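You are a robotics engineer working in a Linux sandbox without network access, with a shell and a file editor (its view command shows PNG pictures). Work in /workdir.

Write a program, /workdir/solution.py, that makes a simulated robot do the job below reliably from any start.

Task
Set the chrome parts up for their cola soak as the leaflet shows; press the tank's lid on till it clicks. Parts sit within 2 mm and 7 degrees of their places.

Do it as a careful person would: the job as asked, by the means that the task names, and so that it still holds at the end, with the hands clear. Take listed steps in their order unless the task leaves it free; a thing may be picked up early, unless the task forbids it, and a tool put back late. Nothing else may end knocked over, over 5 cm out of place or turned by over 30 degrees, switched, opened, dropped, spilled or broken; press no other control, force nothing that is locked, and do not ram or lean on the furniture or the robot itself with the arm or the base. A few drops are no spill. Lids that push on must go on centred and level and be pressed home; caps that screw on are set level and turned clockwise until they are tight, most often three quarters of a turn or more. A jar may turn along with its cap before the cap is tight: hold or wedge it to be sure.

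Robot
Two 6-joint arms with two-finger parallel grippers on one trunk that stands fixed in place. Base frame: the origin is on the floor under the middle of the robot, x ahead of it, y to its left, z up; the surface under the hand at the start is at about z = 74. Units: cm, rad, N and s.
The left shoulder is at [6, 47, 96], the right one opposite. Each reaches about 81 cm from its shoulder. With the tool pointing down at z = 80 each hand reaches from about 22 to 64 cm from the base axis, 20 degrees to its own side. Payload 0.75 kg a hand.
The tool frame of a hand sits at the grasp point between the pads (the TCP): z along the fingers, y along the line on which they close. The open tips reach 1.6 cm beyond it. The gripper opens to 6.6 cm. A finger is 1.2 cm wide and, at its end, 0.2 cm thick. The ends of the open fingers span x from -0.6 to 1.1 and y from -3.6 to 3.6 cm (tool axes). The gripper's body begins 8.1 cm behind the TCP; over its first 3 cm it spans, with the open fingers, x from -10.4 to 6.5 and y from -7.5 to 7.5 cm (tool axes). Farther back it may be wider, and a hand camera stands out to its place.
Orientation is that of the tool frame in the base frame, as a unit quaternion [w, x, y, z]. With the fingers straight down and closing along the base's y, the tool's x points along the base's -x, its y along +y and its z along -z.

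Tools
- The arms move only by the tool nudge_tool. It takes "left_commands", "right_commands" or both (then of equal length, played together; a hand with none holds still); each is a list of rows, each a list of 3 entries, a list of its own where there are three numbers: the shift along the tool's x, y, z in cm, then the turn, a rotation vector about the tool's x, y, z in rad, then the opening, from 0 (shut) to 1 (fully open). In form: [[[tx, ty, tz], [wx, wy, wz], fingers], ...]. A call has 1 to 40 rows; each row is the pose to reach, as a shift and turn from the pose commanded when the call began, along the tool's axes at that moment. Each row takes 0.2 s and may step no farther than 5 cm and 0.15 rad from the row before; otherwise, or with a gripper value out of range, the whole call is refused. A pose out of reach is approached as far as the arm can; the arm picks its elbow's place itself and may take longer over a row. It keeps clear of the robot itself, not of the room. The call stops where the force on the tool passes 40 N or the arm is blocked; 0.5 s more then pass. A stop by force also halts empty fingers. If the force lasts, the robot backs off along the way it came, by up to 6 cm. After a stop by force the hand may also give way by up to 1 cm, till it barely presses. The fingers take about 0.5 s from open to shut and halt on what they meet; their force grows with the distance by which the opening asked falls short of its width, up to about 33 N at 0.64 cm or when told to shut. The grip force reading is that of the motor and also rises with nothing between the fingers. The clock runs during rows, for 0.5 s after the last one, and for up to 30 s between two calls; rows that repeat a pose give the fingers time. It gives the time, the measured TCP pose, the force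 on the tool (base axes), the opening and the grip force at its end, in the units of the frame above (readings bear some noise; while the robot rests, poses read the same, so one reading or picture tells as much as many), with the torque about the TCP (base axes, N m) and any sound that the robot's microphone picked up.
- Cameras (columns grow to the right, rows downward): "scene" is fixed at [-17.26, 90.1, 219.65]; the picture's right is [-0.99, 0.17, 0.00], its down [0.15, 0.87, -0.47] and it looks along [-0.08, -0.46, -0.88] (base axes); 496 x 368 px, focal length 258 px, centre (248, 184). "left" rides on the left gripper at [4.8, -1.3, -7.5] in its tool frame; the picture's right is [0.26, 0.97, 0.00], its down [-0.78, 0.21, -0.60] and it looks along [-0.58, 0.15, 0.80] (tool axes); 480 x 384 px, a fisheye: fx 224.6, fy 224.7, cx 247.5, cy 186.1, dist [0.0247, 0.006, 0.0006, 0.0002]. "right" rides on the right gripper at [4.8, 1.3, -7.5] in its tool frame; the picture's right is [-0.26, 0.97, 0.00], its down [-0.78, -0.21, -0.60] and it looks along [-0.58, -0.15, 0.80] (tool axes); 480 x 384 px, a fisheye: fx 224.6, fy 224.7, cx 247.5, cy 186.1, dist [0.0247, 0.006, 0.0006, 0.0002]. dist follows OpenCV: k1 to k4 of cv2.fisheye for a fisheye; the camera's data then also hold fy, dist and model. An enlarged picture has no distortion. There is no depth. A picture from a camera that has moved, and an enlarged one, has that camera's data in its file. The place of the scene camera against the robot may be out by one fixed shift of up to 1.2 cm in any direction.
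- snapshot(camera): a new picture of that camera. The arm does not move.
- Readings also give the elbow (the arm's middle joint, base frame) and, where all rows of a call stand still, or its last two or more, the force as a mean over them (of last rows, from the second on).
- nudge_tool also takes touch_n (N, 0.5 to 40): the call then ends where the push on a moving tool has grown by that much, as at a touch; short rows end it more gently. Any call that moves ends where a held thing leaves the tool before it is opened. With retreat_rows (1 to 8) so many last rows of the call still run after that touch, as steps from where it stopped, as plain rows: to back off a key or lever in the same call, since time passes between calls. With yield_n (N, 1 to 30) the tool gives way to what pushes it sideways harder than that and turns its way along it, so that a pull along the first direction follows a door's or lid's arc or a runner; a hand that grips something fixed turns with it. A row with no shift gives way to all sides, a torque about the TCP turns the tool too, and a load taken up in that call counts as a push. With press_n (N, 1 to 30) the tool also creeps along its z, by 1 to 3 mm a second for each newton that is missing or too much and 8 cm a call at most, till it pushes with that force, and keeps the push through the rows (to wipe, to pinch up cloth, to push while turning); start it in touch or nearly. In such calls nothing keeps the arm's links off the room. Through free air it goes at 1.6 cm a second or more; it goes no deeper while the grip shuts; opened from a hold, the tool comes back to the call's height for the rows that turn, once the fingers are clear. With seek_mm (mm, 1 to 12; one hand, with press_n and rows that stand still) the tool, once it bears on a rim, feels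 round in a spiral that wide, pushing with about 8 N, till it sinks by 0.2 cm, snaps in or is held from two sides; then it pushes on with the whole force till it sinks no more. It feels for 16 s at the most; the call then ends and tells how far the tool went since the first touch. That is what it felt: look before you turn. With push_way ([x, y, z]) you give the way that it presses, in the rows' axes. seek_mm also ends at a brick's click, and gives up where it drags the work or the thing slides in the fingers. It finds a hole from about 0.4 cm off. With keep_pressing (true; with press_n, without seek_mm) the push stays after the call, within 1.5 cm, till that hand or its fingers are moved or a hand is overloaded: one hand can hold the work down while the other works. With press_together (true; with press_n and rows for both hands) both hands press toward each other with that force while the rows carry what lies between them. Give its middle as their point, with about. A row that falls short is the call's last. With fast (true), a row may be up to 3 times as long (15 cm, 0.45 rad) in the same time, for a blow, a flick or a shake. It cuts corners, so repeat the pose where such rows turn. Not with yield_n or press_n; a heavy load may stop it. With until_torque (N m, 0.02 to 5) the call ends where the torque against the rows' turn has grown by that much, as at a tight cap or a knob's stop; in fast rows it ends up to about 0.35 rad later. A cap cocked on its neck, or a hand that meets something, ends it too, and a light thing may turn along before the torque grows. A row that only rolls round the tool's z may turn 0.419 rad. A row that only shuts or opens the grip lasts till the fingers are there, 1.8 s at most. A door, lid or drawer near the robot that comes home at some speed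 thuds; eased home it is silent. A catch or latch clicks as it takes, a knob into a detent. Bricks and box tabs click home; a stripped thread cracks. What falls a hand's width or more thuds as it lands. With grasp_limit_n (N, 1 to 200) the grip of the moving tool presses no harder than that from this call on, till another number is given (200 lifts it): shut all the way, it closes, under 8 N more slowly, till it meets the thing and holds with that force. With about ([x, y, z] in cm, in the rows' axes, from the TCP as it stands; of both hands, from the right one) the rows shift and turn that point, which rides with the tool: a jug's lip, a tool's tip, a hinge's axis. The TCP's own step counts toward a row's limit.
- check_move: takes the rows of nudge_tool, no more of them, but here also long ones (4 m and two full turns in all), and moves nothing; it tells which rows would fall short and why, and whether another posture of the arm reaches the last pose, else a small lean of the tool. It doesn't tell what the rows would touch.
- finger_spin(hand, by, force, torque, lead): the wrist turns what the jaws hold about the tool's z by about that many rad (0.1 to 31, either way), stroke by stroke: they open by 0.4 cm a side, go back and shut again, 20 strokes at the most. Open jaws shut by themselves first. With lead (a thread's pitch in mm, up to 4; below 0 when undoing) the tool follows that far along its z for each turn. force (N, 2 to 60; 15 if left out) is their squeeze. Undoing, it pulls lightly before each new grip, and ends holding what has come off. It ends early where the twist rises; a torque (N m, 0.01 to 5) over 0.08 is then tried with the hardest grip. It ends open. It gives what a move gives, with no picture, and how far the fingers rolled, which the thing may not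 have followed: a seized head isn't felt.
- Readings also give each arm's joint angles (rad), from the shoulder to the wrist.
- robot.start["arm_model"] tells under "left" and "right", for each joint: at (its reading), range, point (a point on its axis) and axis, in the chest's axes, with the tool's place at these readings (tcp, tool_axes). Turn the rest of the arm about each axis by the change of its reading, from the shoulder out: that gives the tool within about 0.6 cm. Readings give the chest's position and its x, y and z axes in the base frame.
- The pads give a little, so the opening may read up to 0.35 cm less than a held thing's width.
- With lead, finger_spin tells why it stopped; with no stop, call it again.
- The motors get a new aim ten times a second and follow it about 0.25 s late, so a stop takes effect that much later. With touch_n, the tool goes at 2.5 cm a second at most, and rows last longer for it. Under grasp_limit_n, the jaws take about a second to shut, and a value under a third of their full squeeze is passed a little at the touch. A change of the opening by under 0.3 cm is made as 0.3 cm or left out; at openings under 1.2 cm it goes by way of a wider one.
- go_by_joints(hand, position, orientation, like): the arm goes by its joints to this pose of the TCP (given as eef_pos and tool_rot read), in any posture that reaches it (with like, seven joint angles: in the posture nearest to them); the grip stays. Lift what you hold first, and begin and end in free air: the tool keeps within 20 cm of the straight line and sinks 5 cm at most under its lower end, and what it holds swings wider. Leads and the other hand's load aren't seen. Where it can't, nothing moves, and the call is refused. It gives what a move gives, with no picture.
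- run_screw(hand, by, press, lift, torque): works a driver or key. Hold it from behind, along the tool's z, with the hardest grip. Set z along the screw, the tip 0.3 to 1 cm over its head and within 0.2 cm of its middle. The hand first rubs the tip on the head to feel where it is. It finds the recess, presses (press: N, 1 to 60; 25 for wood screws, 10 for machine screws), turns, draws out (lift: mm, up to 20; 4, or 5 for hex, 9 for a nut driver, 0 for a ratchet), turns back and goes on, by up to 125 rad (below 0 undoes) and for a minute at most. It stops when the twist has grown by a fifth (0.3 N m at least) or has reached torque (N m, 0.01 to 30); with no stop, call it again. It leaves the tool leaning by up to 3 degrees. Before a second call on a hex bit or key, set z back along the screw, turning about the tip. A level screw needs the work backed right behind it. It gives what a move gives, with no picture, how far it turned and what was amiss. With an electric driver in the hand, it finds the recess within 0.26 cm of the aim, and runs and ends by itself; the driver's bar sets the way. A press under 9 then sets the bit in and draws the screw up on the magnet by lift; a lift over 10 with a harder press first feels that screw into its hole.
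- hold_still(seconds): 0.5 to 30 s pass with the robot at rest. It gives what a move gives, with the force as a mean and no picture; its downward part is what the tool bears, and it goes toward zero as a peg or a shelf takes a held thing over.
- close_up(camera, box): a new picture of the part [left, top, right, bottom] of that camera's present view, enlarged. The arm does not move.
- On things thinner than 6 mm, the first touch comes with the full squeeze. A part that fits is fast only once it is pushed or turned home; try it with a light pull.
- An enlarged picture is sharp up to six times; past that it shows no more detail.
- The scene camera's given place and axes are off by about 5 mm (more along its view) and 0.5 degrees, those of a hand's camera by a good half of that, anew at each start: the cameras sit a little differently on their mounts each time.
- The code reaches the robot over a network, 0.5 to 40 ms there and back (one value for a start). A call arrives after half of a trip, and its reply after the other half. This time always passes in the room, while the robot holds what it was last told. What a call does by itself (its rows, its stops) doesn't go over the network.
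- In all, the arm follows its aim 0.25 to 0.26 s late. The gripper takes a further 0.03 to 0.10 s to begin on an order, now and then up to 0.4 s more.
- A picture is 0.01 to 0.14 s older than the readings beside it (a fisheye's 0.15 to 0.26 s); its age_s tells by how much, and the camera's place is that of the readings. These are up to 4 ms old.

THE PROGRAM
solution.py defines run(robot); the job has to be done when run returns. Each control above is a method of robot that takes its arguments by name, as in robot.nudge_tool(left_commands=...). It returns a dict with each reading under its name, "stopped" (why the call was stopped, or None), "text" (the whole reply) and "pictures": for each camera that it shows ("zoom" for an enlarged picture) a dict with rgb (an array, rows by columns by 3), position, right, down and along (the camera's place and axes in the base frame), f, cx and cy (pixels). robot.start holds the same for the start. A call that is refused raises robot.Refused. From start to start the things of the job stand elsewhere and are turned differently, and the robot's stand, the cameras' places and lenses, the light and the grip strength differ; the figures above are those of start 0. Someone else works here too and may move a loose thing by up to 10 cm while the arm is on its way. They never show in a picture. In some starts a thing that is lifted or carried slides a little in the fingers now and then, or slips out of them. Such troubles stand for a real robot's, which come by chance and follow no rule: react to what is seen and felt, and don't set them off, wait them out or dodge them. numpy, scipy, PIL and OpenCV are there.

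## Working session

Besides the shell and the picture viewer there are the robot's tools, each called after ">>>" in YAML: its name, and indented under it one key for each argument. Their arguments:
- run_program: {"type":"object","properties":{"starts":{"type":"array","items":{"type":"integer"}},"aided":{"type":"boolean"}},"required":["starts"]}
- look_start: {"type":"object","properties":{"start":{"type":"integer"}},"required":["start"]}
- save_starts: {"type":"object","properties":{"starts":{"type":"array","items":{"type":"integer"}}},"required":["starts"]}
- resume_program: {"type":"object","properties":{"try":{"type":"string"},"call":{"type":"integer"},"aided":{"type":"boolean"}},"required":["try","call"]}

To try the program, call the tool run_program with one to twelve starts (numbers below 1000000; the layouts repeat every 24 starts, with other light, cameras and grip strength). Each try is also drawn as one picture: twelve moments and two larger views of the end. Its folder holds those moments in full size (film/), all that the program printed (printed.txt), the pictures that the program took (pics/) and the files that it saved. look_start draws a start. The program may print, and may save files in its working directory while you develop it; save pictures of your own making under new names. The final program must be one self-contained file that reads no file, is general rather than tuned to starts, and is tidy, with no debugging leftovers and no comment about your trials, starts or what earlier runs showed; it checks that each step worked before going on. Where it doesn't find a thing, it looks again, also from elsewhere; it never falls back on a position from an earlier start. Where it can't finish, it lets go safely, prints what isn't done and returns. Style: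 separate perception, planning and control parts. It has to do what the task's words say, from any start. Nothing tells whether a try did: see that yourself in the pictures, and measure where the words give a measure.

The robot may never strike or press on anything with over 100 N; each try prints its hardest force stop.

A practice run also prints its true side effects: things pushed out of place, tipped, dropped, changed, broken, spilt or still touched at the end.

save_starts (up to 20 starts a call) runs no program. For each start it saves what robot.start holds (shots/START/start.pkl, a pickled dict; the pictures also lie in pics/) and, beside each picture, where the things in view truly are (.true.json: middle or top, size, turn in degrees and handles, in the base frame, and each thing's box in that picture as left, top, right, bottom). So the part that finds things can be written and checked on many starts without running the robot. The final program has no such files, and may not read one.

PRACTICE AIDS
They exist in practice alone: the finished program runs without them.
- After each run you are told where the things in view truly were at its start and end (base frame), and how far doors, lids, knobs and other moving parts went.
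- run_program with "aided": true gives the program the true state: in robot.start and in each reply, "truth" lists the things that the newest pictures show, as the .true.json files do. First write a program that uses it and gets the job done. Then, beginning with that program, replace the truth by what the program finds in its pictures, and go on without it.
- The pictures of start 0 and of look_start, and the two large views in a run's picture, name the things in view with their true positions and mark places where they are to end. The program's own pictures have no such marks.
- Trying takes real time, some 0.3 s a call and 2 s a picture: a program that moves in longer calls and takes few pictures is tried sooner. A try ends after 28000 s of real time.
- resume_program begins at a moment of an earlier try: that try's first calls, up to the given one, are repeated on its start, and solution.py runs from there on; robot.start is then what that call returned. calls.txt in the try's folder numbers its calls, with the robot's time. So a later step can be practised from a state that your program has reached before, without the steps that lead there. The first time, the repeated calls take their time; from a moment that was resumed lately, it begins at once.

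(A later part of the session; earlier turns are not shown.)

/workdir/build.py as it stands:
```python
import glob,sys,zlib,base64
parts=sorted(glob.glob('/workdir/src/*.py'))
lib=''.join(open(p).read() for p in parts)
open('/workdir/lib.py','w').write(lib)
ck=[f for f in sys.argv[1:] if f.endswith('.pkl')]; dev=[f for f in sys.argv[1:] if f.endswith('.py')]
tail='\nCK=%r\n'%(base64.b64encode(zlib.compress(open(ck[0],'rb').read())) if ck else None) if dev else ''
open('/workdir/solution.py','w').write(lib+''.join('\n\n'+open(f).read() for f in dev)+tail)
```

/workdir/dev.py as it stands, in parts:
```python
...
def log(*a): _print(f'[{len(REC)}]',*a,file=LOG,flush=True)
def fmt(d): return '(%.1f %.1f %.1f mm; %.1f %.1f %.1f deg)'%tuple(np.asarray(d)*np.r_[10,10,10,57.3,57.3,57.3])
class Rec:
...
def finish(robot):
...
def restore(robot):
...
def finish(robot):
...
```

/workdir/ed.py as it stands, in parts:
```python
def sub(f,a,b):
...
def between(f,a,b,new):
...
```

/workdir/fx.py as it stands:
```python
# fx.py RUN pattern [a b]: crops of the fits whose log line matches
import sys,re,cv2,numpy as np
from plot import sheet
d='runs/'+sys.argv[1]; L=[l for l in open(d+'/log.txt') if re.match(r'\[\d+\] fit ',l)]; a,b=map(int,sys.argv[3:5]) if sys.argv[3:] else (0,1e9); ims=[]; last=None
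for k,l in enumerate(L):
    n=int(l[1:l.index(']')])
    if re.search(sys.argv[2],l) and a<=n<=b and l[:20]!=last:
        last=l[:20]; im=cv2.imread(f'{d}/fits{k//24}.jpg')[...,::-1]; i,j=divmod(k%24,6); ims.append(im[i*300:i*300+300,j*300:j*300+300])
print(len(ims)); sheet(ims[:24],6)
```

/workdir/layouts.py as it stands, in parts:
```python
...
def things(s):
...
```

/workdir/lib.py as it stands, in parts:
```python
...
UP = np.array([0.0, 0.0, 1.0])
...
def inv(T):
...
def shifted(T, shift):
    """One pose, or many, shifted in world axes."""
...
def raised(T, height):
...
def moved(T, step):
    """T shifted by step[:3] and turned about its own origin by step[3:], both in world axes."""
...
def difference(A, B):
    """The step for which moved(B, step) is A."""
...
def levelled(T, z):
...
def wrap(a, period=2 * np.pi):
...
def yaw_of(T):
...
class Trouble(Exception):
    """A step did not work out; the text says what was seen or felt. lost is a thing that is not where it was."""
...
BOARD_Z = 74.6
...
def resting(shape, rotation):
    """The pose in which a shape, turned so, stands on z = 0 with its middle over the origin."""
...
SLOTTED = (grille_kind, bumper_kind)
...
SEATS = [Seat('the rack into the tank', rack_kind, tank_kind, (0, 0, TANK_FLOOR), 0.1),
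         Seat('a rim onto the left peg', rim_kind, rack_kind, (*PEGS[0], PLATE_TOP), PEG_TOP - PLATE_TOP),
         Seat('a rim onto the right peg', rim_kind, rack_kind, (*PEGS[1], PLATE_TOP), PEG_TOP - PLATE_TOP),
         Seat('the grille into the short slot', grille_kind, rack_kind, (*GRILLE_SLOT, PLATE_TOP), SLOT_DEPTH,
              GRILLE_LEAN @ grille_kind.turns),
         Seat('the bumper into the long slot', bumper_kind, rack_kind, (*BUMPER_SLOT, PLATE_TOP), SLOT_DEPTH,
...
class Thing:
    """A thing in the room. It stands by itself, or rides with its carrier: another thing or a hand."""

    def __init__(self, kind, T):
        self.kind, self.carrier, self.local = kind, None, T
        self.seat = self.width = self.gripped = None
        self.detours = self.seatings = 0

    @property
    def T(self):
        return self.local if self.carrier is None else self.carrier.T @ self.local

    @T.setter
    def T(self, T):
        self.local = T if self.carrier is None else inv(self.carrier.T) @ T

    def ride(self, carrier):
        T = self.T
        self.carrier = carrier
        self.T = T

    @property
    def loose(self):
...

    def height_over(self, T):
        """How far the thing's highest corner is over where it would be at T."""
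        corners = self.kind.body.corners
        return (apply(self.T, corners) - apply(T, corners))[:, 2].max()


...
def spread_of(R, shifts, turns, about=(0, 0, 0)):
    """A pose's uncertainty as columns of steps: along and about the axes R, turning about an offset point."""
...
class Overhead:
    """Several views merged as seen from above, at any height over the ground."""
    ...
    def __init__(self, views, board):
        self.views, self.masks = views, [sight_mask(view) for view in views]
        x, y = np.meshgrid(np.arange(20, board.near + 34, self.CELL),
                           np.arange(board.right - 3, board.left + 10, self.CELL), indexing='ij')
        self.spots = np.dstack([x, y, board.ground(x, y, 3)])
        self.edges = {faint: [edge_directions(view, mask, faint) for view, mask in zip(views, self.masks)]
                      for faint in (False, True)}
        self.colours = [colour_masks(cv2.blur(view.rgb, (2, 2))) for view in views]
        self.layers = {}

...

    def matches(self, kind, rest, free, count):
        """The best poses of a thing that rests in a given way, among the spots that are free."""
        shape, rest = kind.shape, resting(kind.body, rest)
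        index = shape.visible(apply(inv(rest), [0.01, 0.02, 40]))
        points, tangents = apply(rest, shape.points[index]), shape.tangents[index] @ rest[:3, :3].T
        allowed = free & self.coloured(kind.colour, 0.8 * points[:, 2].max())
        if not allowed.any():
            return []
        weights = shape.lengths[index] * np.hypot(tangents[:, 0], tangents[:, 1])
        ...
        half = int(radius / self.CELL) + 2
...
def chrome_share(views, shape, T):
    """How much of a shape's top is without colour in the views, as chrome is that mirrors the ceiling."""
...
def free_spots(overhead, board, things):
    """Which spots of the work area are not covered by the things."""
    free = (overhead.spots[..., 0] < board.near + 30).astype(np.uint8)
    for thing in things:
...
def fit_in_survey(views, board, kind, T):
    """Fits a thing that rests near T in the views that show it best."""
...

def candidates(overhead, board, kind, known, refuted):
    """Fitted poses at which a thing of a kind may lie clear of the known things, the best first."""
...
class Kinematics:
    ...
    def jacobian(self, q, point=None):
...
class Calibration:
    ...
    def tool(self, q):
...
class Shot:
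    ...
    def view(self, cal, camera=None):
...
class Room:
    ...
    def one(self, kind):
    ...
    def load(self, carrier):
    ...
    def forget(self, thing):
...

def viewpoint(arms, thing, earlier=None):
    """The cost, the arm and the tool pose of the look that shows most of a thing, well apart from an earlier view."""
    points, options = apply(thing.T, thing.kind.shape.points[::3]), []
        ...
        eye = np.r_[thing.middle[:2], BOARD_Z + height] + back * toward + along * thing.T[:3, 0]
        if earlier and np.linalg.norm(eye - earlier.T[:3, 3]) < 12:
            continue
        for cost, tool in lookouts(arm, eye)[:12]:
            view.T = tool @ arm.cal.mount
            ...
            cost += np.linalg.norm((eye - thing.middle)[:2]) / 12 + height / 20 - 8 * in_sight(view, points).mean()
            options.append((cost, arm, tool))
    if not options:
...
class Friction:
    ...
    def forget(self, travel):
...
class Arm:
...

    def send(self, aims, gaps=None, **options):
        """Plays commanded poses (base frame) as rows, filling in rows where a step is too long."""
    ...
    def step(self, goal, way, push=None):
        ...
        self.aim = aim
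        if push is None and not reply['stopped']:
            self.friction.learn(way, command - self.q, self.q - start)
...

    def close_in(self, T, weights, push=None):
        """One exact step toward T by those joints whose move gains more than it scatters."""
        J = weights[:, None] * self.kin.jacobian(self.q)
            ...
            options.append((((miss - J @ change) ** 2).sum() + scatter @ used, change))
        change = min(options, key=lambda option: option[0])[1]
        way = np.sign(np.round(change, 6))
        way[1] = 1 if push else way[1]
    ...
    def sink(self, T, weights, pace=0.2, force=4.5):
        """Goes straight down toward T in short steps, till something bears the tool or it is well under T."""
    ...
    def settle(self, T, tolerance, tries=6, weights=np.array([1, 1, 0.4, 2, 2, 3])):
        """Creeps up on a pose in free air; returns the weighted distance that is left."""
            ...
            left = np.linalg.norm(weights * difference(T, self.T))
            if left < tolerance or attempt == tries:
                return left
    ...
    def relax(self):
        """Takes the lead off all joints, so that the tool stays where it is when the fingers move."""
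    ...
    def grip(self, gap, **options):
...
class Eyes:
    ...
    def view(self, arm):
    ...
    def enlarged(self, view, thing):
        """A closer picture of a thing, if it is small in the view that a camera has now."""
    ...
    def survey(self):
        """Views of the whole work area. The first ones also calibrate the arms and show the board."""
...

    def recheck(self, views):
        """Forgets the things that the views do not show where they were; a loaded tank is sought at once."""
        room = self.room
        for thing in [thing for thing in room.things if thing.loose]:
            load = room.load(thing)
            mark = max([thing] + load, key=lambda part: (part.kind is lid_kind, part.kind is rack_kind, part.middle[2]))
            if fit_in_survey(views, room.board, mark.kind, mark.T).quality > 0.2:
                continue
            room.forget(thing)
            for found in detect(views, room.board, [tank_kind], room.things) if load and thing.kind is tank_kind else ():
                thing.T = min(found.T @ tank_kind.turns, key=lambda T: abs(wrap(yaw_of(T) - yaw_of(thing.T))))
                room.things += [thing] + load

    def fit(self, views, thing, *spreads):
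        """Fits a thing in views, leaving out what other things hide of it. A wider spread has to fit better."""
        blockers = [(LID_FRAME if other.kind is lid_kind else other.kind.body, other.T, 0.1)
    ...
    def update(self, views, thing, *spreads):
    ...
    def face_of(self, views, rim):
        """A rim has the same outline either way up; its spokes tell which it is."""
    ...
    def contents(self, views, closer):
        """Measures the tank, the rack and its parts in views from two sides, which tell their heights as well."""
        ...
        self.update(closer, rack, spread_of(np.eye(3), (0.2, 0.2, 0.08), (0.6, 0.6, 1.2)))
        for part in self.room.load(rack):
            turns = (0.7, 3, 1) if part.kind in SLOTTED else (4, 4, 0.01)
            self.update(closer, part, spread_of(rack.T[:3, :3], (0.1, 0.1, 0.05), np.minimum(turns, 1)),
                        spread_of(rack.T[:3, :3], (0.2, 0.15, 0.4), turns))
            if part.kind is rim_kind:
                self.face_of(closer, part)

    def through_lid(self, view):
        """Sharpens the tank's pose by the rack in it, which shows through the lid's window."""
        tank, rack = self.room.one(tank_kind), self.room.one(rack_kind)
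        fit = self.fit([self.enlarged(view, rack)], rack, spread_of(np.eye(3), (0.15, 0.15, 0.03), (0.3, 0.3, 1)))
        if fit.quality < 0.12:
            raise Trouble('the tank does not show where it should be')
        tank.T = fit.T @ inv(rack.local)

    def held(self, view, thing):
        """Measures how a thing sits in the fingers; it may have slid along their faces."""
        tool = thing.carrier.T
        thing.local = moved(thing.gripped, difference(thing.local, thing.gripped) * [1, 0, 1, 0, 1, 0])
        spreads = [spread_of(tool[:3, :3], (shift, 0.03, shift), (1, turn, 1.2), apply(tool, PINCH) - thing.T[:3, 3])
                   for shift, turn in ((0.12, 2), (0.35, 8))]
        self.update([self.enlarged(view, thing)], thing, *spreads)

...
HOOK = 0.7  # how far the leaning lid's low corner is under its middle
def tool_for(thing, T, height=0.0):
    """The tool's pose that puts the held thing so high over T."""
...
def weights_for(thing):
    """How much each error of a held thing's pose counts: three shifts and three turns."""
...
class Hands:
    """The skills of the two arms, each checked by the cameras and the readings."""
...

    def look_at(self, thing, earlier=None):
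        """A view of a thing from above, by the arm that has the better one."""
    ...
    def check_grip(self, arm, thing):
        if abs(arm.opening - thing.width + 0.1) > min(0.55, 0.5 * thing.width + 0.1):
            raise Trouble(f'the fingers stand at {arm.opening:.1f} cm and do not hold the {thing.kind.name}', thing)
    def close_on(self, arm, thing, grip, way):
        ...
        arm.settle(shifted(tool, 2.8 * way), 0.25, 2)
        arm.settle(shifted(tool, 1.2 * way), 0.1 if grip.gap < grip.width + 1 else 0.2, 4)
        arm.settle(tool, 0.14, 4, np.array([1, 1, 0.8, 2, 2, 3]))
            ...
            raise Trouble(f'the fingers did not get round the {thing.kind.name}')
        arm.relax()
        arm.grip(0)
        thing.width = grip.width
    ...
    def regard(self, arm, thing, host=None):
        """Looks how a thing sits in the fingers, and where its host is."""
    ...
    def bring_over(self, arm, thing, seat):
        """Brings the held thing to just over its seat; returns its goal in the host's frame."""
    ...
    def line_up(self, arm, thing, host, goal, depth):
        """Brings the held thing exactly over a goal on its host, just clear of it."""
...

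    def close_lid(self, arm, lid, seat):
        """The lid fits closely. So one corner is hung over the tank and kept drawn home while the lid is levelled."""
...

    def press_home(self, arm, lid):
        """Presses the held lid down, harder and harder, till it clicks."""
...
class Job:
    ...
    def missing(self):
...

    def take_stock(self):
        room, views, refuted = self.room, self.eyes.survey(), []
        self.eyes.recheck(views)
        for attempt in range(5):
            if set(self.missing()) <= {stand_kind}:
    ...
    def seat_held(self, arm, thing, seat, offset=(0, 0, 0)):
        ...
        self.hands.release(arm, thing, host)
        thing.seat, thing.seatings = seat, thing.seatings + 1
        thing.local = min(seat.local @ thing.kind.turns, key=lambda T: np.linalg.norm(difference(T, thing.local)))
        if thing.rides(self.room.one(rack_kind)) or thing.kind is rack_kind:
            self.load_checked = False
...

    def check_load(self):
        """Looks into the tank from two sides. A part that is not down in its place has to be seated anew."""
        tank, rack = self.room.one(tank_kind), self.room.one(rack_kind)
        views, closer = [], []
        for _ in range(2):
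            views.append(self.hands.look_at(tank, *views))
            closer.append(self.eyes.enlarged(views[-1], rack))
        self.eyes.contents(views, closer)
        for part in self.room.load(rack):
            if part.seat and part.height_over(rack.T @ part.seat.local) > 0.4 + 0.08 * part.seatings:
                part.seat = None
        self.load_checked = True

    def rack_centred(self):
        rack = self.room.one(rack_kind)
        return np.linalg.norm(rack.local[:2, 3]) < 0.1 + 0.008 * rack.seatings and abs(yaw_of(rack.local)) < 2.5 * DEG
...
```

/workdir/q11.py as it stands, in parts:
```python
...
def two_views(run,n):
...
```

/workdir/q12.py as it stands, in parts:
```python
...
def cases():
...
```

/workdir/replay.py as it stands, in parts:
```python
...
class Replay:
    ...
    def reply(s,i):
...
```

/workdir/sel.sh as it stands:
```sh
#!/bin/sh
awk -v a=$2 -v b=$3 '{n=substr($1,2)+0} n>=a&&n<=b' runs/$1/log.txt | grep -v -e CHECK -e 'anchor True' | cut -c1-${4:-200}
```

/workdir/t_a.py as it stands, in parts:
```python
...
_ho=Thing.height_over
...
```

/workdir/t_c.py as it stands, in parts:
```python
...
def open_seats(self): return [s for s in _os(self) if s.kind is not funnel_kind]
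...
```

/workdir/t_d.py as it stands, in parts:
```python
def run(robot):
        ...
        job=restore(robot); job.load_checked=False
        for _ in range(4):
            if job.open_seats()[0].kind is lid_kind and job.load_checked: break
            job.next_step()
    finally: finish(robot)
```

```bash
cd /workdir; cp -r src src_bak4; cat > e1.py <<'E'
from ed import *
# arm
sub('70',"if push is None and not reply['stopped']:","if push is None and not reply['stopped'] and not self.borne:")
sub('70',"""    def send(self, aims""","""    @property
    def borne(self):
        \"\"\"Whether something pushes the tool up harder than the joints' friction can make it seem.\"\"\"
        return self.force[2] > 6

    def send(self, aims""")
sub('70',"if left < tolerance or attempt == tries:","if left < tolerance or attempt == tries or (attempt and self.borne):")
sub('70','''    def close_in(self, T, weights, push=None):
        """One exact step toward T by those joints whose move gains more than it scatters."""''','''    def close_in(self, T, weights, push=None, pull=(0, 0, 0)):
        """One exact step toward T by those joints whose move gains more than it scatters; pull is a force to exert."""''')
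sub('70',"""        change = min(options, key=lambda option: option[0])[1]
""","""        change = min(options, key=lambda option: option[0])[1] + pull @ self.kin.jacobian(self.q)[:3] / self.STIFFNESS
""")
# hands
sub('80',"if abs(arm.opening - thing.width + 0.1) > min(0.55, 0.5 * thing.width + 0.1):","if not max(0.4 * thing.width, thing.width - 0.65) < arm.opening < thing.width + 0.45:")
between('80',"        arm.settle(shifted(tool, 1.2 * way)","        arm.relax()\n        arm.grip(0)","""        for _ in range(4):
            arm.settle(shifted(tool, 1.2 * way), 0.1 if grip.gap < grip.width + 1 else 0.2, 4)
            arm.settle(tool, 0.14, 4, np.array([1, 1, 0.8, 2, 2, 3]))
            if np.linalg.norm(arm.T[:3, 3] - tool[:3, 3]) < 0.35:
                break
        else:
            raise Trouble(f'the fingers did not get round the {thing.kind.name}')
""")
sub('80',"def look_at(self, thing, earlier=None):","def look_at(self, thing, earlier=()):")
# plan
sub('65',"def viewpoint(arms, thing, earlier=None):","def viewpoint(arms, thing, earlier=()):")
sub('65',"well apart from an earlier view.","well apart from earlier views.")
sub('65',"""        if earlier and np.linalg.norm(eye - earlier.T[:3, 3]) < 12:
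            continue
""","""        sameness = sum(max(0, 12 - np.linalg.norm(eye - other.T[:3, 3])) for other in earlier)
""")
sub('65',"options.append((cost, arm, tool))","options.append((cost + sameness, arm, tool))")
# find
sub('40','''    def matches(self, kind, rest, free, count):
        """The best poses of a thing that rests in a given way, among the spots that are free."""
        shape, rest = kind.shape, resting(kind.body, rest)
''','''    def matches(self, kind, rest, free, count, lift=0.0):
        """The best poses of a thing that rests in a given way, so high over the ground, among the free spots."""
        shape, rest = kind.shape, raised(resting(kind.body, rest), lift)
''')
sub('40',"np.arange(board.right - 3, board.left + 10, self.CELL)","np.arange(board.right - 6, board.left + 10, self.CELL)")
sub('45',"    free = (overhead.spots[..., 0] < board.near + 30).astype(np.uint8)","    free = ((overhead.spots[..., 0] < board.near + 30) & (overhead.spots[..., 1] > board.right)).astype(np.uint8)")
sub('45',"def candidates(",'''def relocated(views, board, thing):
    """The best fit of a thing that is as high as before, but may stand anywhere; None if there is none."""
    overhead = Overhead(views, board)
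    guesses = overhead.matches(thing.kind, np.eye(3), free_spots(overhead, board, []), 4, thing.T[2, 3] - BOARD_Z)
    fits = [fit_in_survey(views, board, thing.kind, T) for T in guesses]
    return max((fit for fit in fits if fit.quality > 0.2), key=lambda fit: fit.quality, default=None)


def candidates(''')
between('75',"    def recheck(self, views):","    def fit(self, views",'''    def recheck(self, views):
        """Forgets the things that the views do not show where they were. A loaded tank is sought by its load."""
        room = self.room
        for thing in [thing for thing in room.things if thing.loose and not thing.carrier]:
            marks = [part for part in room.load(thing) if part.kind in (rack_kind, lid_kind)]
            mark = max(marks, key=lambda part: part.T[2, 3], default=thing)
            if fit_in_survey(views, room.board, mark.kind, mark.T).quality > 0.25:
                continue
            if thing.kind is tank_kind and marks and (fit := relocated(views, room.board, mark)):
                found = min(fit.T @ mark.kind.turns, key=lambda T: abs(wrap(yaw_of(T) - yaw_of(mark.T))))
                thing.T = levelled(found @ inv(mark.local), BOARD_Z)
            elif not marks:
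                room.forget(thing)

''')
between('75',"        for part in self.room.load(rack):","    def held(self",'''        for part in self.room.load(rack):
            turns = (0.7, 3, 1) if part.kind in SLOTTED else (4, 4, 0.01)
            part.local = part.nearest_seat()[1]
            self.update(closer, part, spread_of(rack.T[:3, :3], (0.1, 0.1, 0.05), np.minimum(turns, 1)),
                        spread_of(rack.T[:3, :3], (0.2, 0.15, 0.4), turns))
            if chrome_share(closer, part.kind.shape, part.T) < 0.4:
                raise Trouble(f'the {part.kind.name} is not on the rack', part)
            if part.kind is rim_kind:
                self.face_of(closer, part)

    def through_lid(self, view):
        """Sharpens the tank's pose by the rack, which shows through the lid's window. The lid may have drawn it along."""
        tank, rack, lid = (self.room.one(kind) for kind in (tank_kind, rack_kind, lid_kind))
        closer, fits = self.enlarged(view, rack), []
        for tank.T in (tank.T, shifted(tank.T, (lid.T - tank.T)[:3, 3] * [1, 1, 0])):
            fits.append(self.fit([closer], rack, spread_of(np.eye(3), (0.15, 0.15, 0.03), (0.3, 0.3, 1))))
        fit = max(fits, key=lambda fit: fit.quality)
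        tank.T = fit.T @ inv(rack.local)
        if fit.quality < 0.12:
            raise Trouble('the tank does not show where it should be')

''')
sub('25',"    def height_over(self, T):",'''    def nearest_seat(self):
        """Of the seats for its kind on its carrier the nearest, and the pose there that is most like its own."""
        options = [(seat, seat.local @ turn) for seat in SEATS if seat.kind is self.kind for turn in self.kind.turns]
        return min(options, key=lambda option: np.linalg.norm(difference(option[1], self.local)))

    def height_over(self, T):''')
sub('90',"""        thing.seat, thing.seatings = seat, thing.seatings + 1
        thing.local = min(seat.local @ thing.kind.turns, key=lambda T: np.linalg.norm(difference(T, thing.local)))
""","""        thing.seat, thing.local = thing.nearest_seat()
        thing.seatings += 1
""")
between('90',"    def check_load(self):","    def rack_centred",'''    def check_load(self):
        """Looks into the tank from two sides, in doubt from four. A part that is not down in its place is loose."""
        tank, rack = self.room.one(tank_kind), self.room.one(rack_kind)
        parts, views, closer = self.room.load(rack), [], []
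        while not views or (len(views) < 4 and any(part.loose for part in parts)):
            for _ in range(2):
                views.append(self.hands.look_at(tank, views))
                closer.append(self.eyes.enlarged(views[-1], rack))
            self.eyes.contents(views, closer)
            for part in parts:
                seat, home = part.nearest_seat()
                part.seat = seat if part.height_over(rack.T @ home) < 0.4 + 0.08 * part.seatings else None
        self.load_checked = True

''')
E
python3 e1.py && python3 build.py && cat ed.py && cat src/10* | sed -n 1,107p | grep -A4 -e 'def levelled' -e 'def shifted' -e 'class Trouble' -e 'def moved' -e 'def wrap' -e 'def yaw_of'; head -25 src/10*
```

```text
def sub(f,a,b):
    f='/workdir/src/'+[x for x in __import__('os').listdir('/workdir/src') if x.startswith(f)][0] if f[:2].isdigit() else f
    s=open(f).read(); assert s.count(a)==1,(f,a,s.count(a)); open(f,'w').write(s.replace(a,b))
def between(f,a,b,new):
    f='/workdir/src/'+[x for x in __import__('os').listdir('/workdir/src') if x.startswith(f)][0] if f[:2].isdigit() else f
    s=open(f).read(); assert s.count(a)==1,(f,a,s.count(a)); i=s.index(a); j=s.index(b,i+1) if b else len(s); open(f,'w').write(s[:i]+new+s[j:])
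def shifted(T, shift):
    """One pose, or many, shifted in world axes."""
    return T + pose(shift) - np.eye(4)


--
def moved(T, step):
    """T shifted by step[:3] and turned about its own origin by step[3:], both in world axes."""
    return pose(T[:3, 3] + step[:3], rot_exp(step[3:]) @ T[:3, :3])


--
def levelled(T, z):
    return pose((T[0, 3], T[1, 3], z), rot_z(yaw_of(T)))


def unit(v):
--
def wrap(a, period=2 * np.pi):
    return (a + period / 2) % period - period / 2


def yaw_of(T):
    return np.arctan2(T[1, 0], T[0, 0])


def tilt_of(T):
--
class Trouble(Exception):
    """A step did not work out; the text says what was seen or felt. lost is a thing that is not where it was."""

    def __init__(self, text, lost=None):
        super().__init__(text)
"""Sets chrome parts up for a cola soak: rack into the tank, rims, grille and bumper onto the
rack, lid pressed on, funnel into the lid.

Lengths are in cm and angles in rad. Poses are 4 x 4 matrices in the world frame, which is tied to
the grid printed on the project board and lies close to the robot's base frame.
"""
import itertools

import cv2
import numpy as np
from scipy import ndimage
from scipy.optimize import linprog
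from scipy.spatial import ConvexHull
from scipy.spatial.transform import Rotation

# ======================================================================================
# Geometry
# ======================================================================================

UP = np.array([0.0, 0.0, 1.0])
DEG = np.pi / 180


def rot_x(a):
    c, s = np.cos(a), np.sin(a)
```

```bash
cd /workdir; cat > e2.py <<'E'
from ed import *
between('45',"def relocated(","def candidates(",'''def relocated(views, board, thing):
    """The best fit of a thing that is as high as it was, but may stand anywhere."""
    overhead = Overhead(views, board)
    guesses = overhead.matches(thing.kind, np.eye(3), free_spots(overhead, board, []), 4, thing.T[2, 3] - BOARD_Z)
    return max((fit_in_survey(views, board, thing.kind, T) for T in guesses + [thing.T]), key=lambda fit: fit.quality)


''')
between('75',"            marks = [part","    def fit(self, views",'''            marks = [part for part in room.load(thing) if part.kind in (rack_kind, lid_kind)]
            if marks:
                mark = max(marks, key=lambda part: part.T[2, 3])
                poses = relocated(views, room.board, mark).T @ mark.kind.turns @ inv(mark.local)
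                thing.T = levelled(min(poses, key=lambda T: abs(wrap(yaw_of(T) - yaw_of(thing.T)))), BOARD_Z)
            elif fit_in_survey(views, room.board, thing.kind, thing.T).quality < 0.2:
                room.forget(thing)

''')
sub('90','''    def take_stock(self):
        room, views, refuted = self.room, self.eyes.survey(), []
        self.eyes.recheck(views)
''','''    def seek_on_rack(self, seat):
        """Looks whether a part that has gone missing is in or over its place."""
        part = Thing(seat.kind, seat.local)
        part.carrier = self.room.one(rack_kind)
        self.room.things.append(part)
        try:
            self.check_load()
        except Trouble:
            self.room.forget(part)

    def take_stock(self):
        """Finds all things that are not known, and those that are not where they were."""
        room, views, refuted, seat = self.room, self.eyes.survey(), [], self.open_seats()[0]
        self.eyes.recheck(views)
        if seat.host_kind is rack_kind and seat.kind in self.missing():
            self.seek_on_rack(seat)
''')
between('80',"    def close_lid(","    def press_home(",'''    def hang_on(self, arm, lid, tank, goal, corner, depth):
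        """Hangs one corner of the leaning lid over the tank, and keeps it drawn home while the lid is levelled."""
        lean, weights = np.cross(UP, corner * HOOK / [16.4, 12.4, 1]), weights_for(lid)
        self.line_up(arm, lid, tank, moved(goal, np.r_[0.25 * corner, lean]), depth + HOOK)
        for share, pull in ((1, 0), (1, 2.5), (1, 4), (1, 5), (0.75, 5), (0.5, 5), (0.25, 5), (0, 4)):
            aim = tank.T @ moved(goal, np.r_[(depth - 0.45 + share * HOOK) * UP, share * lean])
            aim[:2, 3] = lid.T[:2, 3]
            arm.close_in(tool_for(lid, aim), weights * [1, 1, 2, 1, 1, 1], 0, -pull * tank.T[:3, :3] @ corner)
        level = tank.T @ goal
        level[:2, 3] = lid.T[:2, 3]
        arm.sink(tool_for(lid, level), weights)

    def close_lid(self, arm, lid, seat):
        """The lid fits closely, so it is guided on by a corner; each try takes another one."""
        tank, goal = self.room.one(tank_kind), self.bring_over(arm, lid, seat)
        arm.heard = ''
        for corner in np.array([(1, -1, 0), (-1, 1, 0), (1, 1, 0), (-1, -1, 0)]):
            self.hang_on(arm, lid, tank, goal, corner, seat.depth)
            self.regard(arm, lid, tank)
            if lid.height_over(tank.T @ goal) < 0.55:
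                return self.press_home(arm, lid)
        raise Trouble('the lid does not go over the tank')

''')
E
python3 e2.py && python3 build.py && cat t_c.py && cat > q13.py <<'E'
from q12 import *
# chrome share and quality of parts in their seats, present or not
for run,n in cases():
    if not run.startswith('030') or run[-2:] not in('13','15','16'): continue
    job,views,closer=two_views(run,n); room=job.room; tank,rack=room.one(tank_kind),room.one(rack_kind); E=job.eyes
    E.update(closer, rack, spread_of(np.eye(3), (0.2, 0.2, 0.08), (0.6, 0.6, 1.2))); o=''
    for seat in SEATS[1:5]:
        p=next((t for t in room.things if t.seat is seat or (t.seat and t.seat.name==seat.name)),None); there=p is not None
        if not there: p=Thing(seat.kind,seat.local); p.carrier=rack
        p.local=seat.local.copy(); turns=(0.7,3,1) if p.kind in SLOTTED else (4,4,.01)
        f=E.fit(closer,p,spread_of(rack.T[:3,:3],(.1,.1,.05),np.minimum(turns,1)),spread_of(rack.T[:3,:3],(.2,.15,.4),turns))
        o+=' %s%s q%.2f c%.2f |'%('+' if there else '-',p.kind.name[:3],f.quality,chrome_share(closer,p.kind.shape,f.T))
    print(run,n,o)
E
python3 q13.py
```

```text
_os=Job.open_seats
def open_seats(self): return [s for s in _os(self) if s.kind is not funnel_kind]
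Job.open_seats=open_seats
030_start13 202  -rim q0.04 c0.52 | -rim q0.04 c0.00 | -gri q0.36 c0.00 | -bum q0.38 c0.19 |
030_start13 264  +rim q0.57 c0.97 | -rim q0.05 c0.01 | -gri q0.27 c0.03 | -bum q0.27 c0.30 |
030_start13 355  +rim q0.64 c0.96 | +rim q0.80 c0.95 | -gri q0.32 c0.05 | -bum q0.30 c0.17 |
030_start13 415  +rim q0.56 c0.98 | +rim q0.70 c0.97 | +gri q0.46 c1.00 | -bum q0.27 c0.30 |
030_start13 522  +rim q0.74 c0.97 | +rim q0.73 c0.97 | +gri q0.48 c1.00 | -bum q0.27 c0.22 |
030_start13 582  +rim q0.52 c0.95 | +rim q0.72 c0.96 | +gri q0.55 c1.00 | +bum q0.39 c0.98 |
030_start13 624  +rim q0.58 c0.99 | +rim q0.69 c0.97 | +gri q0.46 c1.00 | +bum q0.41 c1.00 |
030_start15 163  -rim q0.05 c0.30 | -rim q0.03 c0.76 | -gri q0.26 c0.00 | -bum q0.23 c0.72 |
030_start15 238  -rim q0.08 c0.35 | -rim q0.04 c0.36 | -gri q0.33 c0.07 | -bum q0.26 c0.50 |
030_start15 292  +rim q0.69 c0.96 | -rim q0.04 c0.34 | -gri q0.33 c0.00 | -bum q0.25 c0.61 |
030_start15 352  +rim q0.66 c0.95 | +rim q0.51 c0.99 | -gri q0.25 c0.00 | -bum q0.23 c0.76 |
030_start15 414  +rim q0.64 c0.97 | +rim q0.65 c0.98 | +gri q0.44 c1.00 | -bum q0.28 c0.50 |
030_start15 507  +rim q0.67 c0.98 | +rim q0.52 c0.99 | +gri q0.49 c1.00 | +bum q0.41 c1.00 |
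030_start15 556  +rim q0.63 c0.96 | +rim q0.64 c0.98 | +gri q0.46 c1.00 | +bum q0.41 c1.00 |
030_start16 297  -rim q0.02 c0.79 | -rim q0.05 c0.28 | -gri q0.27 c0.03 | -bum q0.19 c0.72 |
030_start16 359  +rim q0.51 c0.98 | -rim q0.04 c0.23 | -gri q0.25 c0.03 | -bum q0.19 c0.74 |
030_start16 450  +rim q0.49 c0.99 | +rim q0.66 c0.98 | -gri q0.32 c0.26 | -bum q0.18 c0.50 |
030_start16 503  +rim q0.47 c0.98 | +rim q0.61 c0.97 | +gri q0.47 c1.00 | -bum q0.17 c0.78 |
030_start16 559  +rim q0.45 c0.95 | +rim q0.65 c0.96 | +gri q0.46 c1.00 | +bum q0.35 c1.00 |
030_start16 600  +rim q0.48 c0.98 | +rim q0.63 c0.97 | +gri q0.47 c1.00 | +bum q0.33 c1.00 |
```

```bash
cd /workdir; python3 - <<'E'
from ed import *
sub('75',"part.T) < 0.4:","part.T) < 0.86:")
E
cat > t_e.py <<'E'
def close_lid(self,arm,lid,seat):
    tank,goal=self.room.one(tank_kind),self.bring_over(arm,lid,seat)
    for k in range(16):
        corner=np.array([(1,-1,0),(-1,1,0),(1,1,0),(-1,-1,0)][k%4]); T0=tank.T.copy()
        self.hang_on(arm,lid,tank,goal,corner,seat.depth); self.regard(arm,lid,tank)
        log('LIDTRY',corner[:2],'%.2f'%_ho(lid,tank.T@goal),fmt(difference(lid.T,tank.T@goal)),'tank moved',fmt(difference(tank.T,T0)))
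    raise SystemExit
Hands.close_lid=close_lid
def run(robot):
    robot=Rec(robot)
    try: restore(robot).run()
    except SystemExit: pass
    finally: finish(robot)
E
ls runs/030_start11/ck6* runs/030_start14/ck5*; python3 build.py dev.py t_a.py t_e.py runs/030_start14/ck551.pkl
```

```text
runs/030_start11/ck601.pkl
runs/030_start11/ck612.pkl
runs/030_start11/ck625.pkl
runs/030_start14/ck506.pkl
runs/030_start14/ck526.pkl
runs/030_start14/ck538.pkl
runs/030_start14/ck551.pkl
```

>>> resume_program:
  try: "030_start14"
  call: 551

```text
start 14: the program ran to its end; ended at 3526 s after 2143 calls; force stops 1, the hardest at 40 N; side effects: none; picture: runs/031_start14/film.png
truly, at the start (base frame, cm): yellow soak rack middle [59.3, 18.5, 76.9], turned -90.0 degrees; large chrome rim middle [60.6, 29.3, 75.5], turned 13.0 degrees; large chrome rim middle [36.7, 10.8, 75.3], turned -145.0 degrees; large chrome grille middle [40.1, 0.2, 76.1], turned -126.0 degrees; long chrome bumper middle [41.3, -7.1, 75.9], turned -172.0 degrees; small red funnel middle [37.0, -19.2, 76.5], turned -46.0 degrees; blue tank lid middle [58.6, -29.1, 76.0], turned 87.0 degrees; glass soak tank middle [57.8, -4.0, 77.7], turned -90.0 degrees; wooden funnel stand middle [45.3, -25.5, 75.6], turned -90.0 degrees
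truly, at the end (base frame, cm): yellow soak rack middle [58.5, -29.5, 77.4], turned -89.0 degrees; large chrome rim middle [58.6, -34.2, 76.4], turned -14.0 degrees; large chrome rim middle [58.5, -24.8, 76.4], turned -102.0 degrees; large chrome grille middle [62.1, -29.5, 77.0], turned -89.0 degrees; long chrome bumper middle [55.0, -29.5, 76.8], turned -89.0 degrees; small red funnel middle [35.5, -21.5, 75.6], turned -37.0 degrees; blue tank lid middle [58.6, -29.6, 81.4], turned 90.0 degrees; shipping label middle [45.5, -48.0, 81.5], turned -90.0 degrees; wooden funnel stand middle [45.3, -25.5, 75.6], turned -90.0 degrees; label feeder middle [48.1, -48.0, 77.7], turned -90.0 degrees; teal club t-shirt middle [50.5, 49.1, 78.1], its own corners (two of the hem, then the upper outer ends) [[36.9, 53.5, 74.2], [50.5, 50.9, 74.1], [41.9, 41.4, 74.3], [43.5, 57.0, 74.1]], the middle of its top edge [64.4, 48.2, 74.9], 13% lying open; brown carton left wall middle [28.0, -64.0, 74.8], turned to 2.0 degrees (shut 90.0, open 0.0); brown carton left bottom flap middle [19.5, -64.0, 74.8], turned to 0.0 degrees (shut 90.0, open 0.0); brown carton left top flap middle [36.5, -64.0, 74.8], turned to 0.0 degrees (shut 90.0, open 0.0); glass soak tank middle [58.6, -29.6, 77.7], turned -90.0 degrees; brown carton middle [28.0, -67.5, 74.2], turned -90.0 degrees
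truly, parts that move: brown carton left wall turns from 90 (shut) to 0 (open) degrees: 2 at the start, 2 to 2 on the way, 2 at the end; brown carton left bottom flap turns from 90 (shut) to 0 (open) degrees: 0 at the start, 0 to 0 on the way, 0 at the end; brown carton left top flap turns from 90 (shut) to 0 (open) degrees: 0 at the start, 0 to 0 on the way, 0 at the end; brown carton front bottom flap turns from 90 (shut) to 0 (open) degrees: 0 at the start, 0 to 0 on the way, 0 at the end; brown carton front top flap turns from 90 (shut) to 0 (open) degrees: 0 at the start, 0 to 0 on the way, 0 at the end
Trouble: the tank does not show where it should be
Trouble: the tank does not show where it should be
Trouble: the tank does not show where it should be
Trouble: the tank does not show where it should be
Trouble: the rack does not show where it should be
Trouble: the rack does not show where it should be
Trouble: the rack does not show where it should be
Trouble: the rack does not show where it should be
Trouble: the rack does not show where it should be
Trouble: the rack does not show where it should be
Trouble: the rack does not show where it should be
Trouble: the rack does not show where it should be
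Not done: the lid onto the tank
Not done: the funnel into the lid's neck
```

```bash
cd /workdir; grep -e LIDTRY -e TROUBLE -e TEXT -e STOP -e put_away -e close_lid runs/031_start14/log.txt | head -40 | cut -c1-170; cat > lt.py <<'E'
import sys,re,numpy as np
P=[]
for l in open(f'runs/{sys.argv[1]}/log.txt'):
    if 'pushed' in l: P.append(list(map(float,re.findall(r'-?\d+\.?\d*',l[l.index('('):]))))
    elif 'sunk' in l and len(P)>=8:
        P=np.array(P[-8:]); print(l.split()[0],l.split()[2],' xy',' '.join('%.0f,%.0f'%tuple(10*(p[6:8]-P[0,6:8])) for p in P),'| z',np.round(10*(P[:,8]-P[0,8])).astype(int),'Fz',np.round(P[:,11]).astype(int),'yaw',P[-1,5]); P=[]
E
python3 lt.py 031_start14 | head -30
```

```text
[580] LIDTRY [ 1 -1] 0.25 (0.1 0.5 1.1 mm; -0.5 0.7 -0.1 deg) tank moved (3.4 5.7 0.5 mm; -0.2 0.1 -0.4 deg)
[603] LIDTRY [-1  1] 0.18 (-0.6 -0.4 0.7 mm; -0.3 0.6 -0.1 deg) tank moved (-9.7 -13.0 0.3 mm; -0.1 -0.0 -0.5 deg)
[628] LIDTRY [1 1] 0.19 (-0.6 0.2 0.7 mm; -0.2 0.9 -0.0 deg) tank moved (-0.6 -0.5 0.1 mm; -0.0 -0.1 -0.2 deg)
[650] LIDTRY [-1 -1] 0.84 (-0.3 2.4 3.7 mm; -2.7 0.3 -0.0 deg) tank moved (1.4 0.6 0.0 mm; -0.2 0.0 -0.2 deg)
[675] LIDTRY [ 1 -1] 0.23 (0.0 0.1 1.5 mm; -0.6 -0.1 -0.1 deg) tank moved (-0.2 -2.1 -0.2 mm; 0.0 -0.0 -1.3 deg)
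[700] put_away right lid
[857] LIDTRY [ 1 -1] 0.27 (0.9 0.4 1.9 mm; -0.0 0.7 0.1 deg) tank moved (-0.0 0.0 0.1 mm; -0.0 -0.2 -0.0 deg)
[884] LIDTRY [-1  1] 0.24 (0.3 -0.7 1.7 mm; 0.2 0.4 0.3 deg) tank moved (-8.8 -9.4 0.2 mm; -0.0 -0.1 -0.7 deg)
[905] LIDTRY [1 1] 0.97 (0.1 -3.3 5.0 mm; 3.0 0.1 0.2 deg) tank moved (-1.9 -1.0 -0.1 mm; -0.0 -0.1 -0.5 deg)
[926] LIDTRY [-1 -1] 0.84 (1.0 0.8 4.9 mm; -2.2 0.0 0.1 deg) tank moved (0.3 -0.1 0.0 mm; -0.1 -0.0 -0.0 deg)
[948] LIDTRY [ 1 -1] 0.77 (1.1 0.2 4.4 mm; -1.7 0.5 0.2 deg) tank moved (2.4 3.3 0.1 mm; -0.0 0.0 -1.0 deg)
[972] LIDTRY [-1  1] 0.25 (0.5 -0.6 1.6 mm; 0.4 0.3 0.0 deg) tank moved (-9.5 -13.1 -0.1 mm; 0.0 -0.1 -0.9 deg)
[994] LIDTRY [1 1] 0.97 (0.0 -1.5 5.0 mm; 3.1 0.0 0.3 deg) tank moved (-0.8 -0.4 -0.1 mm; 0.1 -0.0 -0.2 deg)
[1016] LIDTRY [-1 -1] 0.84 (1.2 1.2 5.2 mm; -2.1 0.1 0.1 deg) tank moved (-0.1 -0.2 0.0 mm; -0.1 -0.0 0.0 deg)
[1036] LIDTRY [ 1 -1] 0.77 (1.3 0.2 4.5 mm; -1.9 0.3 0.3 deg) tank moved (4.4 5.0 0.0 mm; -0.0 0.0 -1.6 deg)
[1060] TROUBLE Trouble('the tank does not show where it should be')
[1060] put_away right lid
[1194] TROUBLE Trouble('the tank does not show where it should be')
[1194] put_away right lid
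[1306] LIDTRY [ 1 -1] 0.45 (0.8 0.4 1.9 mm; -1.3 0.5 -0.1 deg) tank moved (0.5 0.6 -0.0 mm; 0.1 -0.1 0.2 deg)
[1329] LIDTRY [-1  1] 0.36 (0.3 -0.3 1.7 mm; -1.0 0.4 0.1 deg) tank moved (-7.2 -8.0 -0.1 mm; -0.0 -0.0 1.6 deg)
[1354] LIDTRY [1 1] 0.76 (0.9 -3.3 3.9 mm; 2.4 0.7 -0.2 deg) tank moved (-2.1 -1.2 -0.1 mm; 0.1 -0.2 0.2 deg)
[1376] LIDTRY [-1 -1] 0.21 (1.2 0.1 1.3 mm; -0.4 -0.2 -0.2 deg) tank moved (0.4 0.1 0.0 mm; -0.1 0.0 0.0 deg)
[1397] LIDTRY [ 1 -1] 0.23 (1.0 0.2 1.3 mm; -0.5 0.3 -0.1 deg) tank moved (-1.5 -1.3 -0.0 mm; -0.0 -0.0 0.3 deg)
[1420] LIDTRY [-1  1] 0.13 (0.3 -0.8 1.1 mm; -0.1 -0.0 -0.4 deg) tank moved (-9.2 -11.0 -0.0 mm; -0.0 0.1 0.7 deg)
[1444] LIDTRY [1 1] 0.28 (0.1 -0.9 1.6 mm; 0.6 -0.2 -0.1 deg) tank moved (-3.3 -1.5 0.3 mm; 0.0 0.1 -0.3 deg)
[1466] LIDTRY [-1 -1] 0.83 (0.3 2.3 4.0 mm; -2.7 -0.6 -0.2 deg) tank moved (-0.3 -0.6 -0.2 mm; -0.1 -0.1 -0.1 deg)
[1489] LIDTRY [ 1 -1] 0.44 (0.7 0.1 1.8 mm; -1.1 1.0 -0.1 deg) tank moved (2.6 2.7 -0.0 mm; 0.0 -0.1 0.3 deg)
[1512] LIDTRY [-1  1] 0.13 (0.2 -0.8 1.0 mm; -0.0 0.2 -0.4 deg) tank moved (-8.8 -10.3 0.0 mm; -0.0 0.1 0.7 deg)
[1532] TEXT heard: snap
[1537] LIDTRY [1 1] 0.00 (0.3 -0.5 0.0 mm; 0.0 -0.0 -0.2 deg) tank moved (-3.3 -1.0 0.1 mm; 0.0 0.1 -0.3 deg)
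[1542] TROUBLE Trouble('the tank does not show where it should be')
[1542] put_away right lid
[1544] STOP nudge_tool stopped in row 15 (right hand): the force on the tool passed its limit at 40 N (the readings are from after the stop); the commanded pose is now th
[1692] TROUBLE Trouble('the rack does not show where it should be')
[1835] TROUBLE Trouble('the rack does not show where it should be')
[1978] TROUBLE Trouble('the rack does not show where it should be')
[2121] TROUBLE Trouble('the rack does not show where it should be')
[2264] TROUBLE Trouble('the rack does not show where it should be')
[2407] TROUBLE Trouble('the rack does not show where it should be')
[578] 0.12  xy 0,0 -0,2 2,3 3,5 4,7 5,9 7,11 8,11 | z [ 0  1  3  3 -2 -4 -4 -5] Fz [ 0 -3 -5  0  1 -1 -1  2] yaw -0.3
[601] 0.05  xy 0,0 -1,-3 -3,-4 -5,-6 -7,-9 -10,-12 -12,-15 -14,-18 | z [ 0 -4 -4 -4 -5 -7 -8 -9] Fz [ 0  0 -3 -2 -3 -4 -2 -3] yaw 0.0
[626] 0.09  xy 0,0 -0,0 -1,1 -3,0 -5,1 -6,1 -7,1 -9,0 | z [ 0 -2 -3 -3 -3 -4 -8 -8] Fz [-1  1  0 -3 -3  2 -4  0] yaw -0.5
[648] 0.36  xy 0,0 1,-0 1,0 1,0 2,-1 3,-1 4,-0 5,-0 | z [ 0  0  0  1 -1 -3 -3 -6] Fz [ 0 -3 -4 -4  0  0  2  0] yaw 0.9
[673] 0.14  xy 0,0 2,1 3,3 4,5 4,6 5,7 5,7 5,7 | z [ 0  2  2  1 -2 -4 -5 -6] Fz [ 1 -3  1  0  0 -1  0  1] yaw 0.4
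[698] 0.08  xy 0,0 -2,-2 -3,-5 -5,-7 -6,-9 -9,-11 -10,-13 -11,-14 | z [ 0 -2 -2 -1 -3 -4 -5 -5] Fz [ 1  0 -3 -3 -3 -4 -2 -2] yaw -0.1
[855] 0.16  xy 0,0 2,2 3,4 5,6 6,7 7,8 7,9 7,9 | z [ 0  5  2  1 -2 -4 -6 -6] Fz [ 7 -3  0 -1  1 -1  1  3] yaw 0.2
[882] 0.17  xy 0,0 -1,-2 -2,-4 -4,-5 -6,-8 -9,-11 -11,-13 -13,-14 | z [ 0  0  1  0 -4 -4 -4 -4] Fz [ 1 -3 -3  1 -4 -3 -2 -3] yaw -0.2
[903] 0.49  xy 0,0 -2,-1 -3,-1 -4,-1 -5,-2 -6,-2 -6,-2 -7,-2 | z [ 0  0  0  1  0 -2 -3 -4] Fz [ 0 -3 -4 -4 -3  3  2 -2] yaw -0.1
[924] 0.49  xy 0,0 3,-1 4,-1 4,-1 4,-1 5,-2 5,-2 6,-2 | z [ 0  1  2  0 -1 -3 -4 -5] Fz [ 1 -2  2  1  1  1  1  3] yaw 1.0
[945] 0.45  xy 0,0 3,1 3,3 5,5 7,8 8,9 9,11 10,11 | z [ 0  2  0  2  0 -4 -5 -6] Fz [ 2 -3  1 -5  1  0 -1  2] yaw 0.2
[970] 0.15  xy 0,0 -2,-2 -3,-4 -5,-7 -8,-10 -10,-13 -12,-16 -14,-18 | z [ 0 -1 -2 -1 -3 -4 -6 -6] Fz [ 0  2 -4 -3 -4 -3 -4 -3] yaw 0.1
[992] 0.47  xy 0,0 -2,1 -2,2 -2,1 -2,1 -4,1 -5,1 -5,1 | z [ 0  0  1  1 -1 -3 -4 -5] Fz [ 1 -3 -2  2  2 -4  3  6] yaw -0.1
[1014] 0.51  xy 0,0 1,-1 2,-1 2,-1 3,-2 3,-2 4,-2 4,-2 | z [ 0  0  0  0 -2 -4 -4 -6] Fz [0 0 2 1 0 0 1 2] yaw 1.2
[1033] 0.46  xy 0,0 2,3 5,4 6,6 8,8 9,9 11,11 12,13 | z [ 0  2  2  1 -1 -2 -4 -6] Fz [ 0 -3  0  1 -1  0  1 -1] yaw 0.1
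[1058] 0.20  xy 0,0 -1,-3 -4,-5 -6,-8 -8,-11 -10,-13 -13,-16 -14,-18 | z [ 0 -3 -3 -3 -5 -6 -7 -7] Fz [ 1  1 -4 -3 -4 -3 -3 -2] yaw 0.1
[1192] 0.22  xy 0,0 1,2 3,3 5,6 7,8 9,10 12,12 14,15 | z [ 0 -1  0  0 -3 -5 -6 -8] Fz [ 0  1 -5  1 -1  0  0  1] yaw -0.6
[1304] 0.18  xy 0,0 0,1 0,2 2,4 4,5 5,6 5,6 6,7 | z [ 0  4  3  3  1 -3 -4 -5] Fz [ 1 -3  0 -4  0  1  2  2] yaw -0.7
[1327] 0.18  xy 0,0 -1,-1 -2,-2 -4,-4 -5,-6 -7,-8 -10,-10 -11,-12 | z [ 0 -3 -2  0 -1 -2 -4 -5] Fz [ 1  5 -4 -4 -4 -3 -4 -2] yaw 0.4
[1352] 0.38  xy 0,0 -1,0 -1,-0 -1,-0 -2,-1 -3,-1 -4,-1 -5,-1 | z [ 0  1  2  2 -1 -1 -3 -4] Fz [ 1 -4 -3  3 -4  2 -2  3] yaw -0.9
[1374] 0.11  xy 0,0 3,-2 3,-2 3,-2 4,-2 4,-2 5,-3 6,-3 | z [ 0 -2 -2 -2 -3 -4 -6 -9] Fz [ 1  0 -6 -4  1  2  2  1] yaw 0.2
[1395] 0.15  xy 0,0 1,1 2,4 4,6 5,7 6,7 6,8 6,8 | z [ 0  1  3  2 -1 -4 -5 -7] Fz [-3 -3 -3  0  1  0  1  0] yaw -0.1
[1418] 0.14  xy 0,0 -1,-2 -2,-3 -5,-5 -7,-8 -9,-11 -11,-14 -13,-16 | z [ 0 -2 -2 -2 -4 -6 -7 -7] Fz [ 0  4 -3 -1 -2 -3 -4 -2] yaw 0.2
[1442] 0.17  xy 0,0 -2,2 -4,1 -5,1 -6,1 -8,0 -9,-0 -10,0 | z [ 0 -2 -3 -2 -2 -6 -6 -8] Fz [ 0  0 -4 -4  1 -5  0 -3] yaw -0.9
[1464] 0.39  xy 0,0 3,-1 4,-0 4,-0 4,-0 5,0 5,0 6,0 | z [ 0  0  0  0 -1 -3 -5 -5] Fz [0 0 0 0 3 2 1 5] yaw 0.3
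[1487] 0.19  xy 0,0 0,1 1,2 3,4 4,5 4,5 5,6 6,6 | z [ 0  0  1  2 -1 -3 -3 -5] Fz [ 1 -5 -6  0  1  0  2  3] yaw -0.3
[1510] 0.10  xy 0,0 -1,-3 -3,-5 -5,-7 -7,-10 -9,-12 -11,-14 -12,-15 | z [ 0  0 -1  0 -2 -4 -5 -6] Fz [ 0 -2 -4 -3 -3 -3 -3 -2] yaw 0.3
[1535] -0.01  xy 0,0 -3,-0 -5,-0 -5,-1 -7,-1 -8,-1 -9,-0 -9,-0 | z [ 0 -3 -2  0 -2 -3 -6 -8] Fz [ 1  2 -5 -3 -3 -4  2  2] yaw -0.9
```

```bash
cd /workdir; grep -e 'fit rack' runs/031_start14/log.txt | awk '{n=substr($1,2)+0} n==700||n==1060||n==1194||n==1542||n==603||n==972||n==1512||n==1537' | cut -c1-120; ./sel.sh 031_start14 1544 1700 200 | grep -v 'fit ' | head -20; python3 fx.py 031_start14 'fit rack' 560 1545
```

```text
[603] fit rack q0.09 seen 87 (-4.4 -1.1 -0.1 mm; 0.0 -0.1 -0.4 deg)
[603] fit rack q0.13 seen 90 (1.4 0.4 0.0 mm; 0.0 -0.0 -0.4 deg)
[700] fit rack q0.06 seen 94 (0.5 -0.3 0.0 mm; -0.0 -0.0 -0.6 deg)
[700] fit rack q0.12 seen 85 (1.4 0.7 -0.1 mm; 0.0 -0.1 -1.1 deg)
[972] fit rack q0.09 seen 93 (-4.3 -0.4 0.0 mm; 0.0 -0.0 -0.3 deg)
[972] fit rack q0.13 seen 86 (0.1 0.3 -0.2 mm; -0.0 -0.2 -0.8 deg)
[1060] fit rack q0.08 seen 85 (-3.0 -0.4 0.1 mm; 0.0 0.0 -0.5 deg)
[1060] fit rack q0.12 seen 83 (0.3 0.6 -0.1 mm; -0.0 -0.1 -1.3 deg)
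[1194] fit rack q0.06 seen 81 (-0.5 0.4 -0.0 mm; -0.0 0.0 1.6 deg)
[1194] fit rack q0.12 seen 81 (-0.7 -0.8 -0.1 mm; 0.0 -0.0 2.1 deg)
[1512] fit rack q0.02 seen 85 (0.5 0.2 0.0 mm; -0.0 0.0 -0.2 deg)
[1512] fit rack q0.13 seen 82 (-0.1 1.0 -0.0 mm; 0.0 -0.0 0.8 deg)
[1537] fit rack q0.12 seen 75 (-3.0 -0.8 -0.1 mm; 0.0 0.1 -0.3 deg)
[1537] fit rack q0.13 seen 79 (-0.4 0.8 -0.0 mm; 0.0 -0.1 -0.3 deg)
[1542] fit rack q0.06 seen 89 (-1.9 -1.3 0.0 mm; -0.0 0.0 0.5 deg)
[1542] fit rack q0.10 seen 88 (0.3 0.6 0.1 mm; 0.1 0.1 0.7 deg)
[1544] STOP nudge_tool stopped in row 15 (right hand): the force on the tool passed its limit at 40 N (the readings are from after the stop); the commanded pose is now the measured one
[1549] take_stock
[1682] STOCK ack(59.3 -29.7 77.4 -89/0) ank(59.3 -29.8 77.7 -90/0) and(46.1 -25.7 75.6 -0/0) rim(59.4 -34.4 76.5 91/1) rim(59.3 -25.1 76.4 -89/1) lle(62.9 -29.7 77.0 91/0) per(55.8 -29.8 76.8 -89/0) n
[1682] STATE ack(-0.06 0.02 0.53 0/0) rim(4.68 -0.00 0.42 180/0) rim(-4.67 -0.04 0.40 0/1) lle(0.06 3.55 0.40 -180/0) per(-0.00 -3.57 0.37 0/0)
[1682] bring_tank
[1682] STATE ack(-0.06 0.02 0.53 0/0) rim(4.68 -0.00 0.42 180/0) rim(-4.67 -0.04 0.40 0/1) lle(0.06 3.55 0.40 -180/0) per(-0.00 -3.57 0.37 0/0)
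[1682] check_load
[1692] TROUBLE Trouble('the rack does not show where it should be')
[1692] take_stock
98
```

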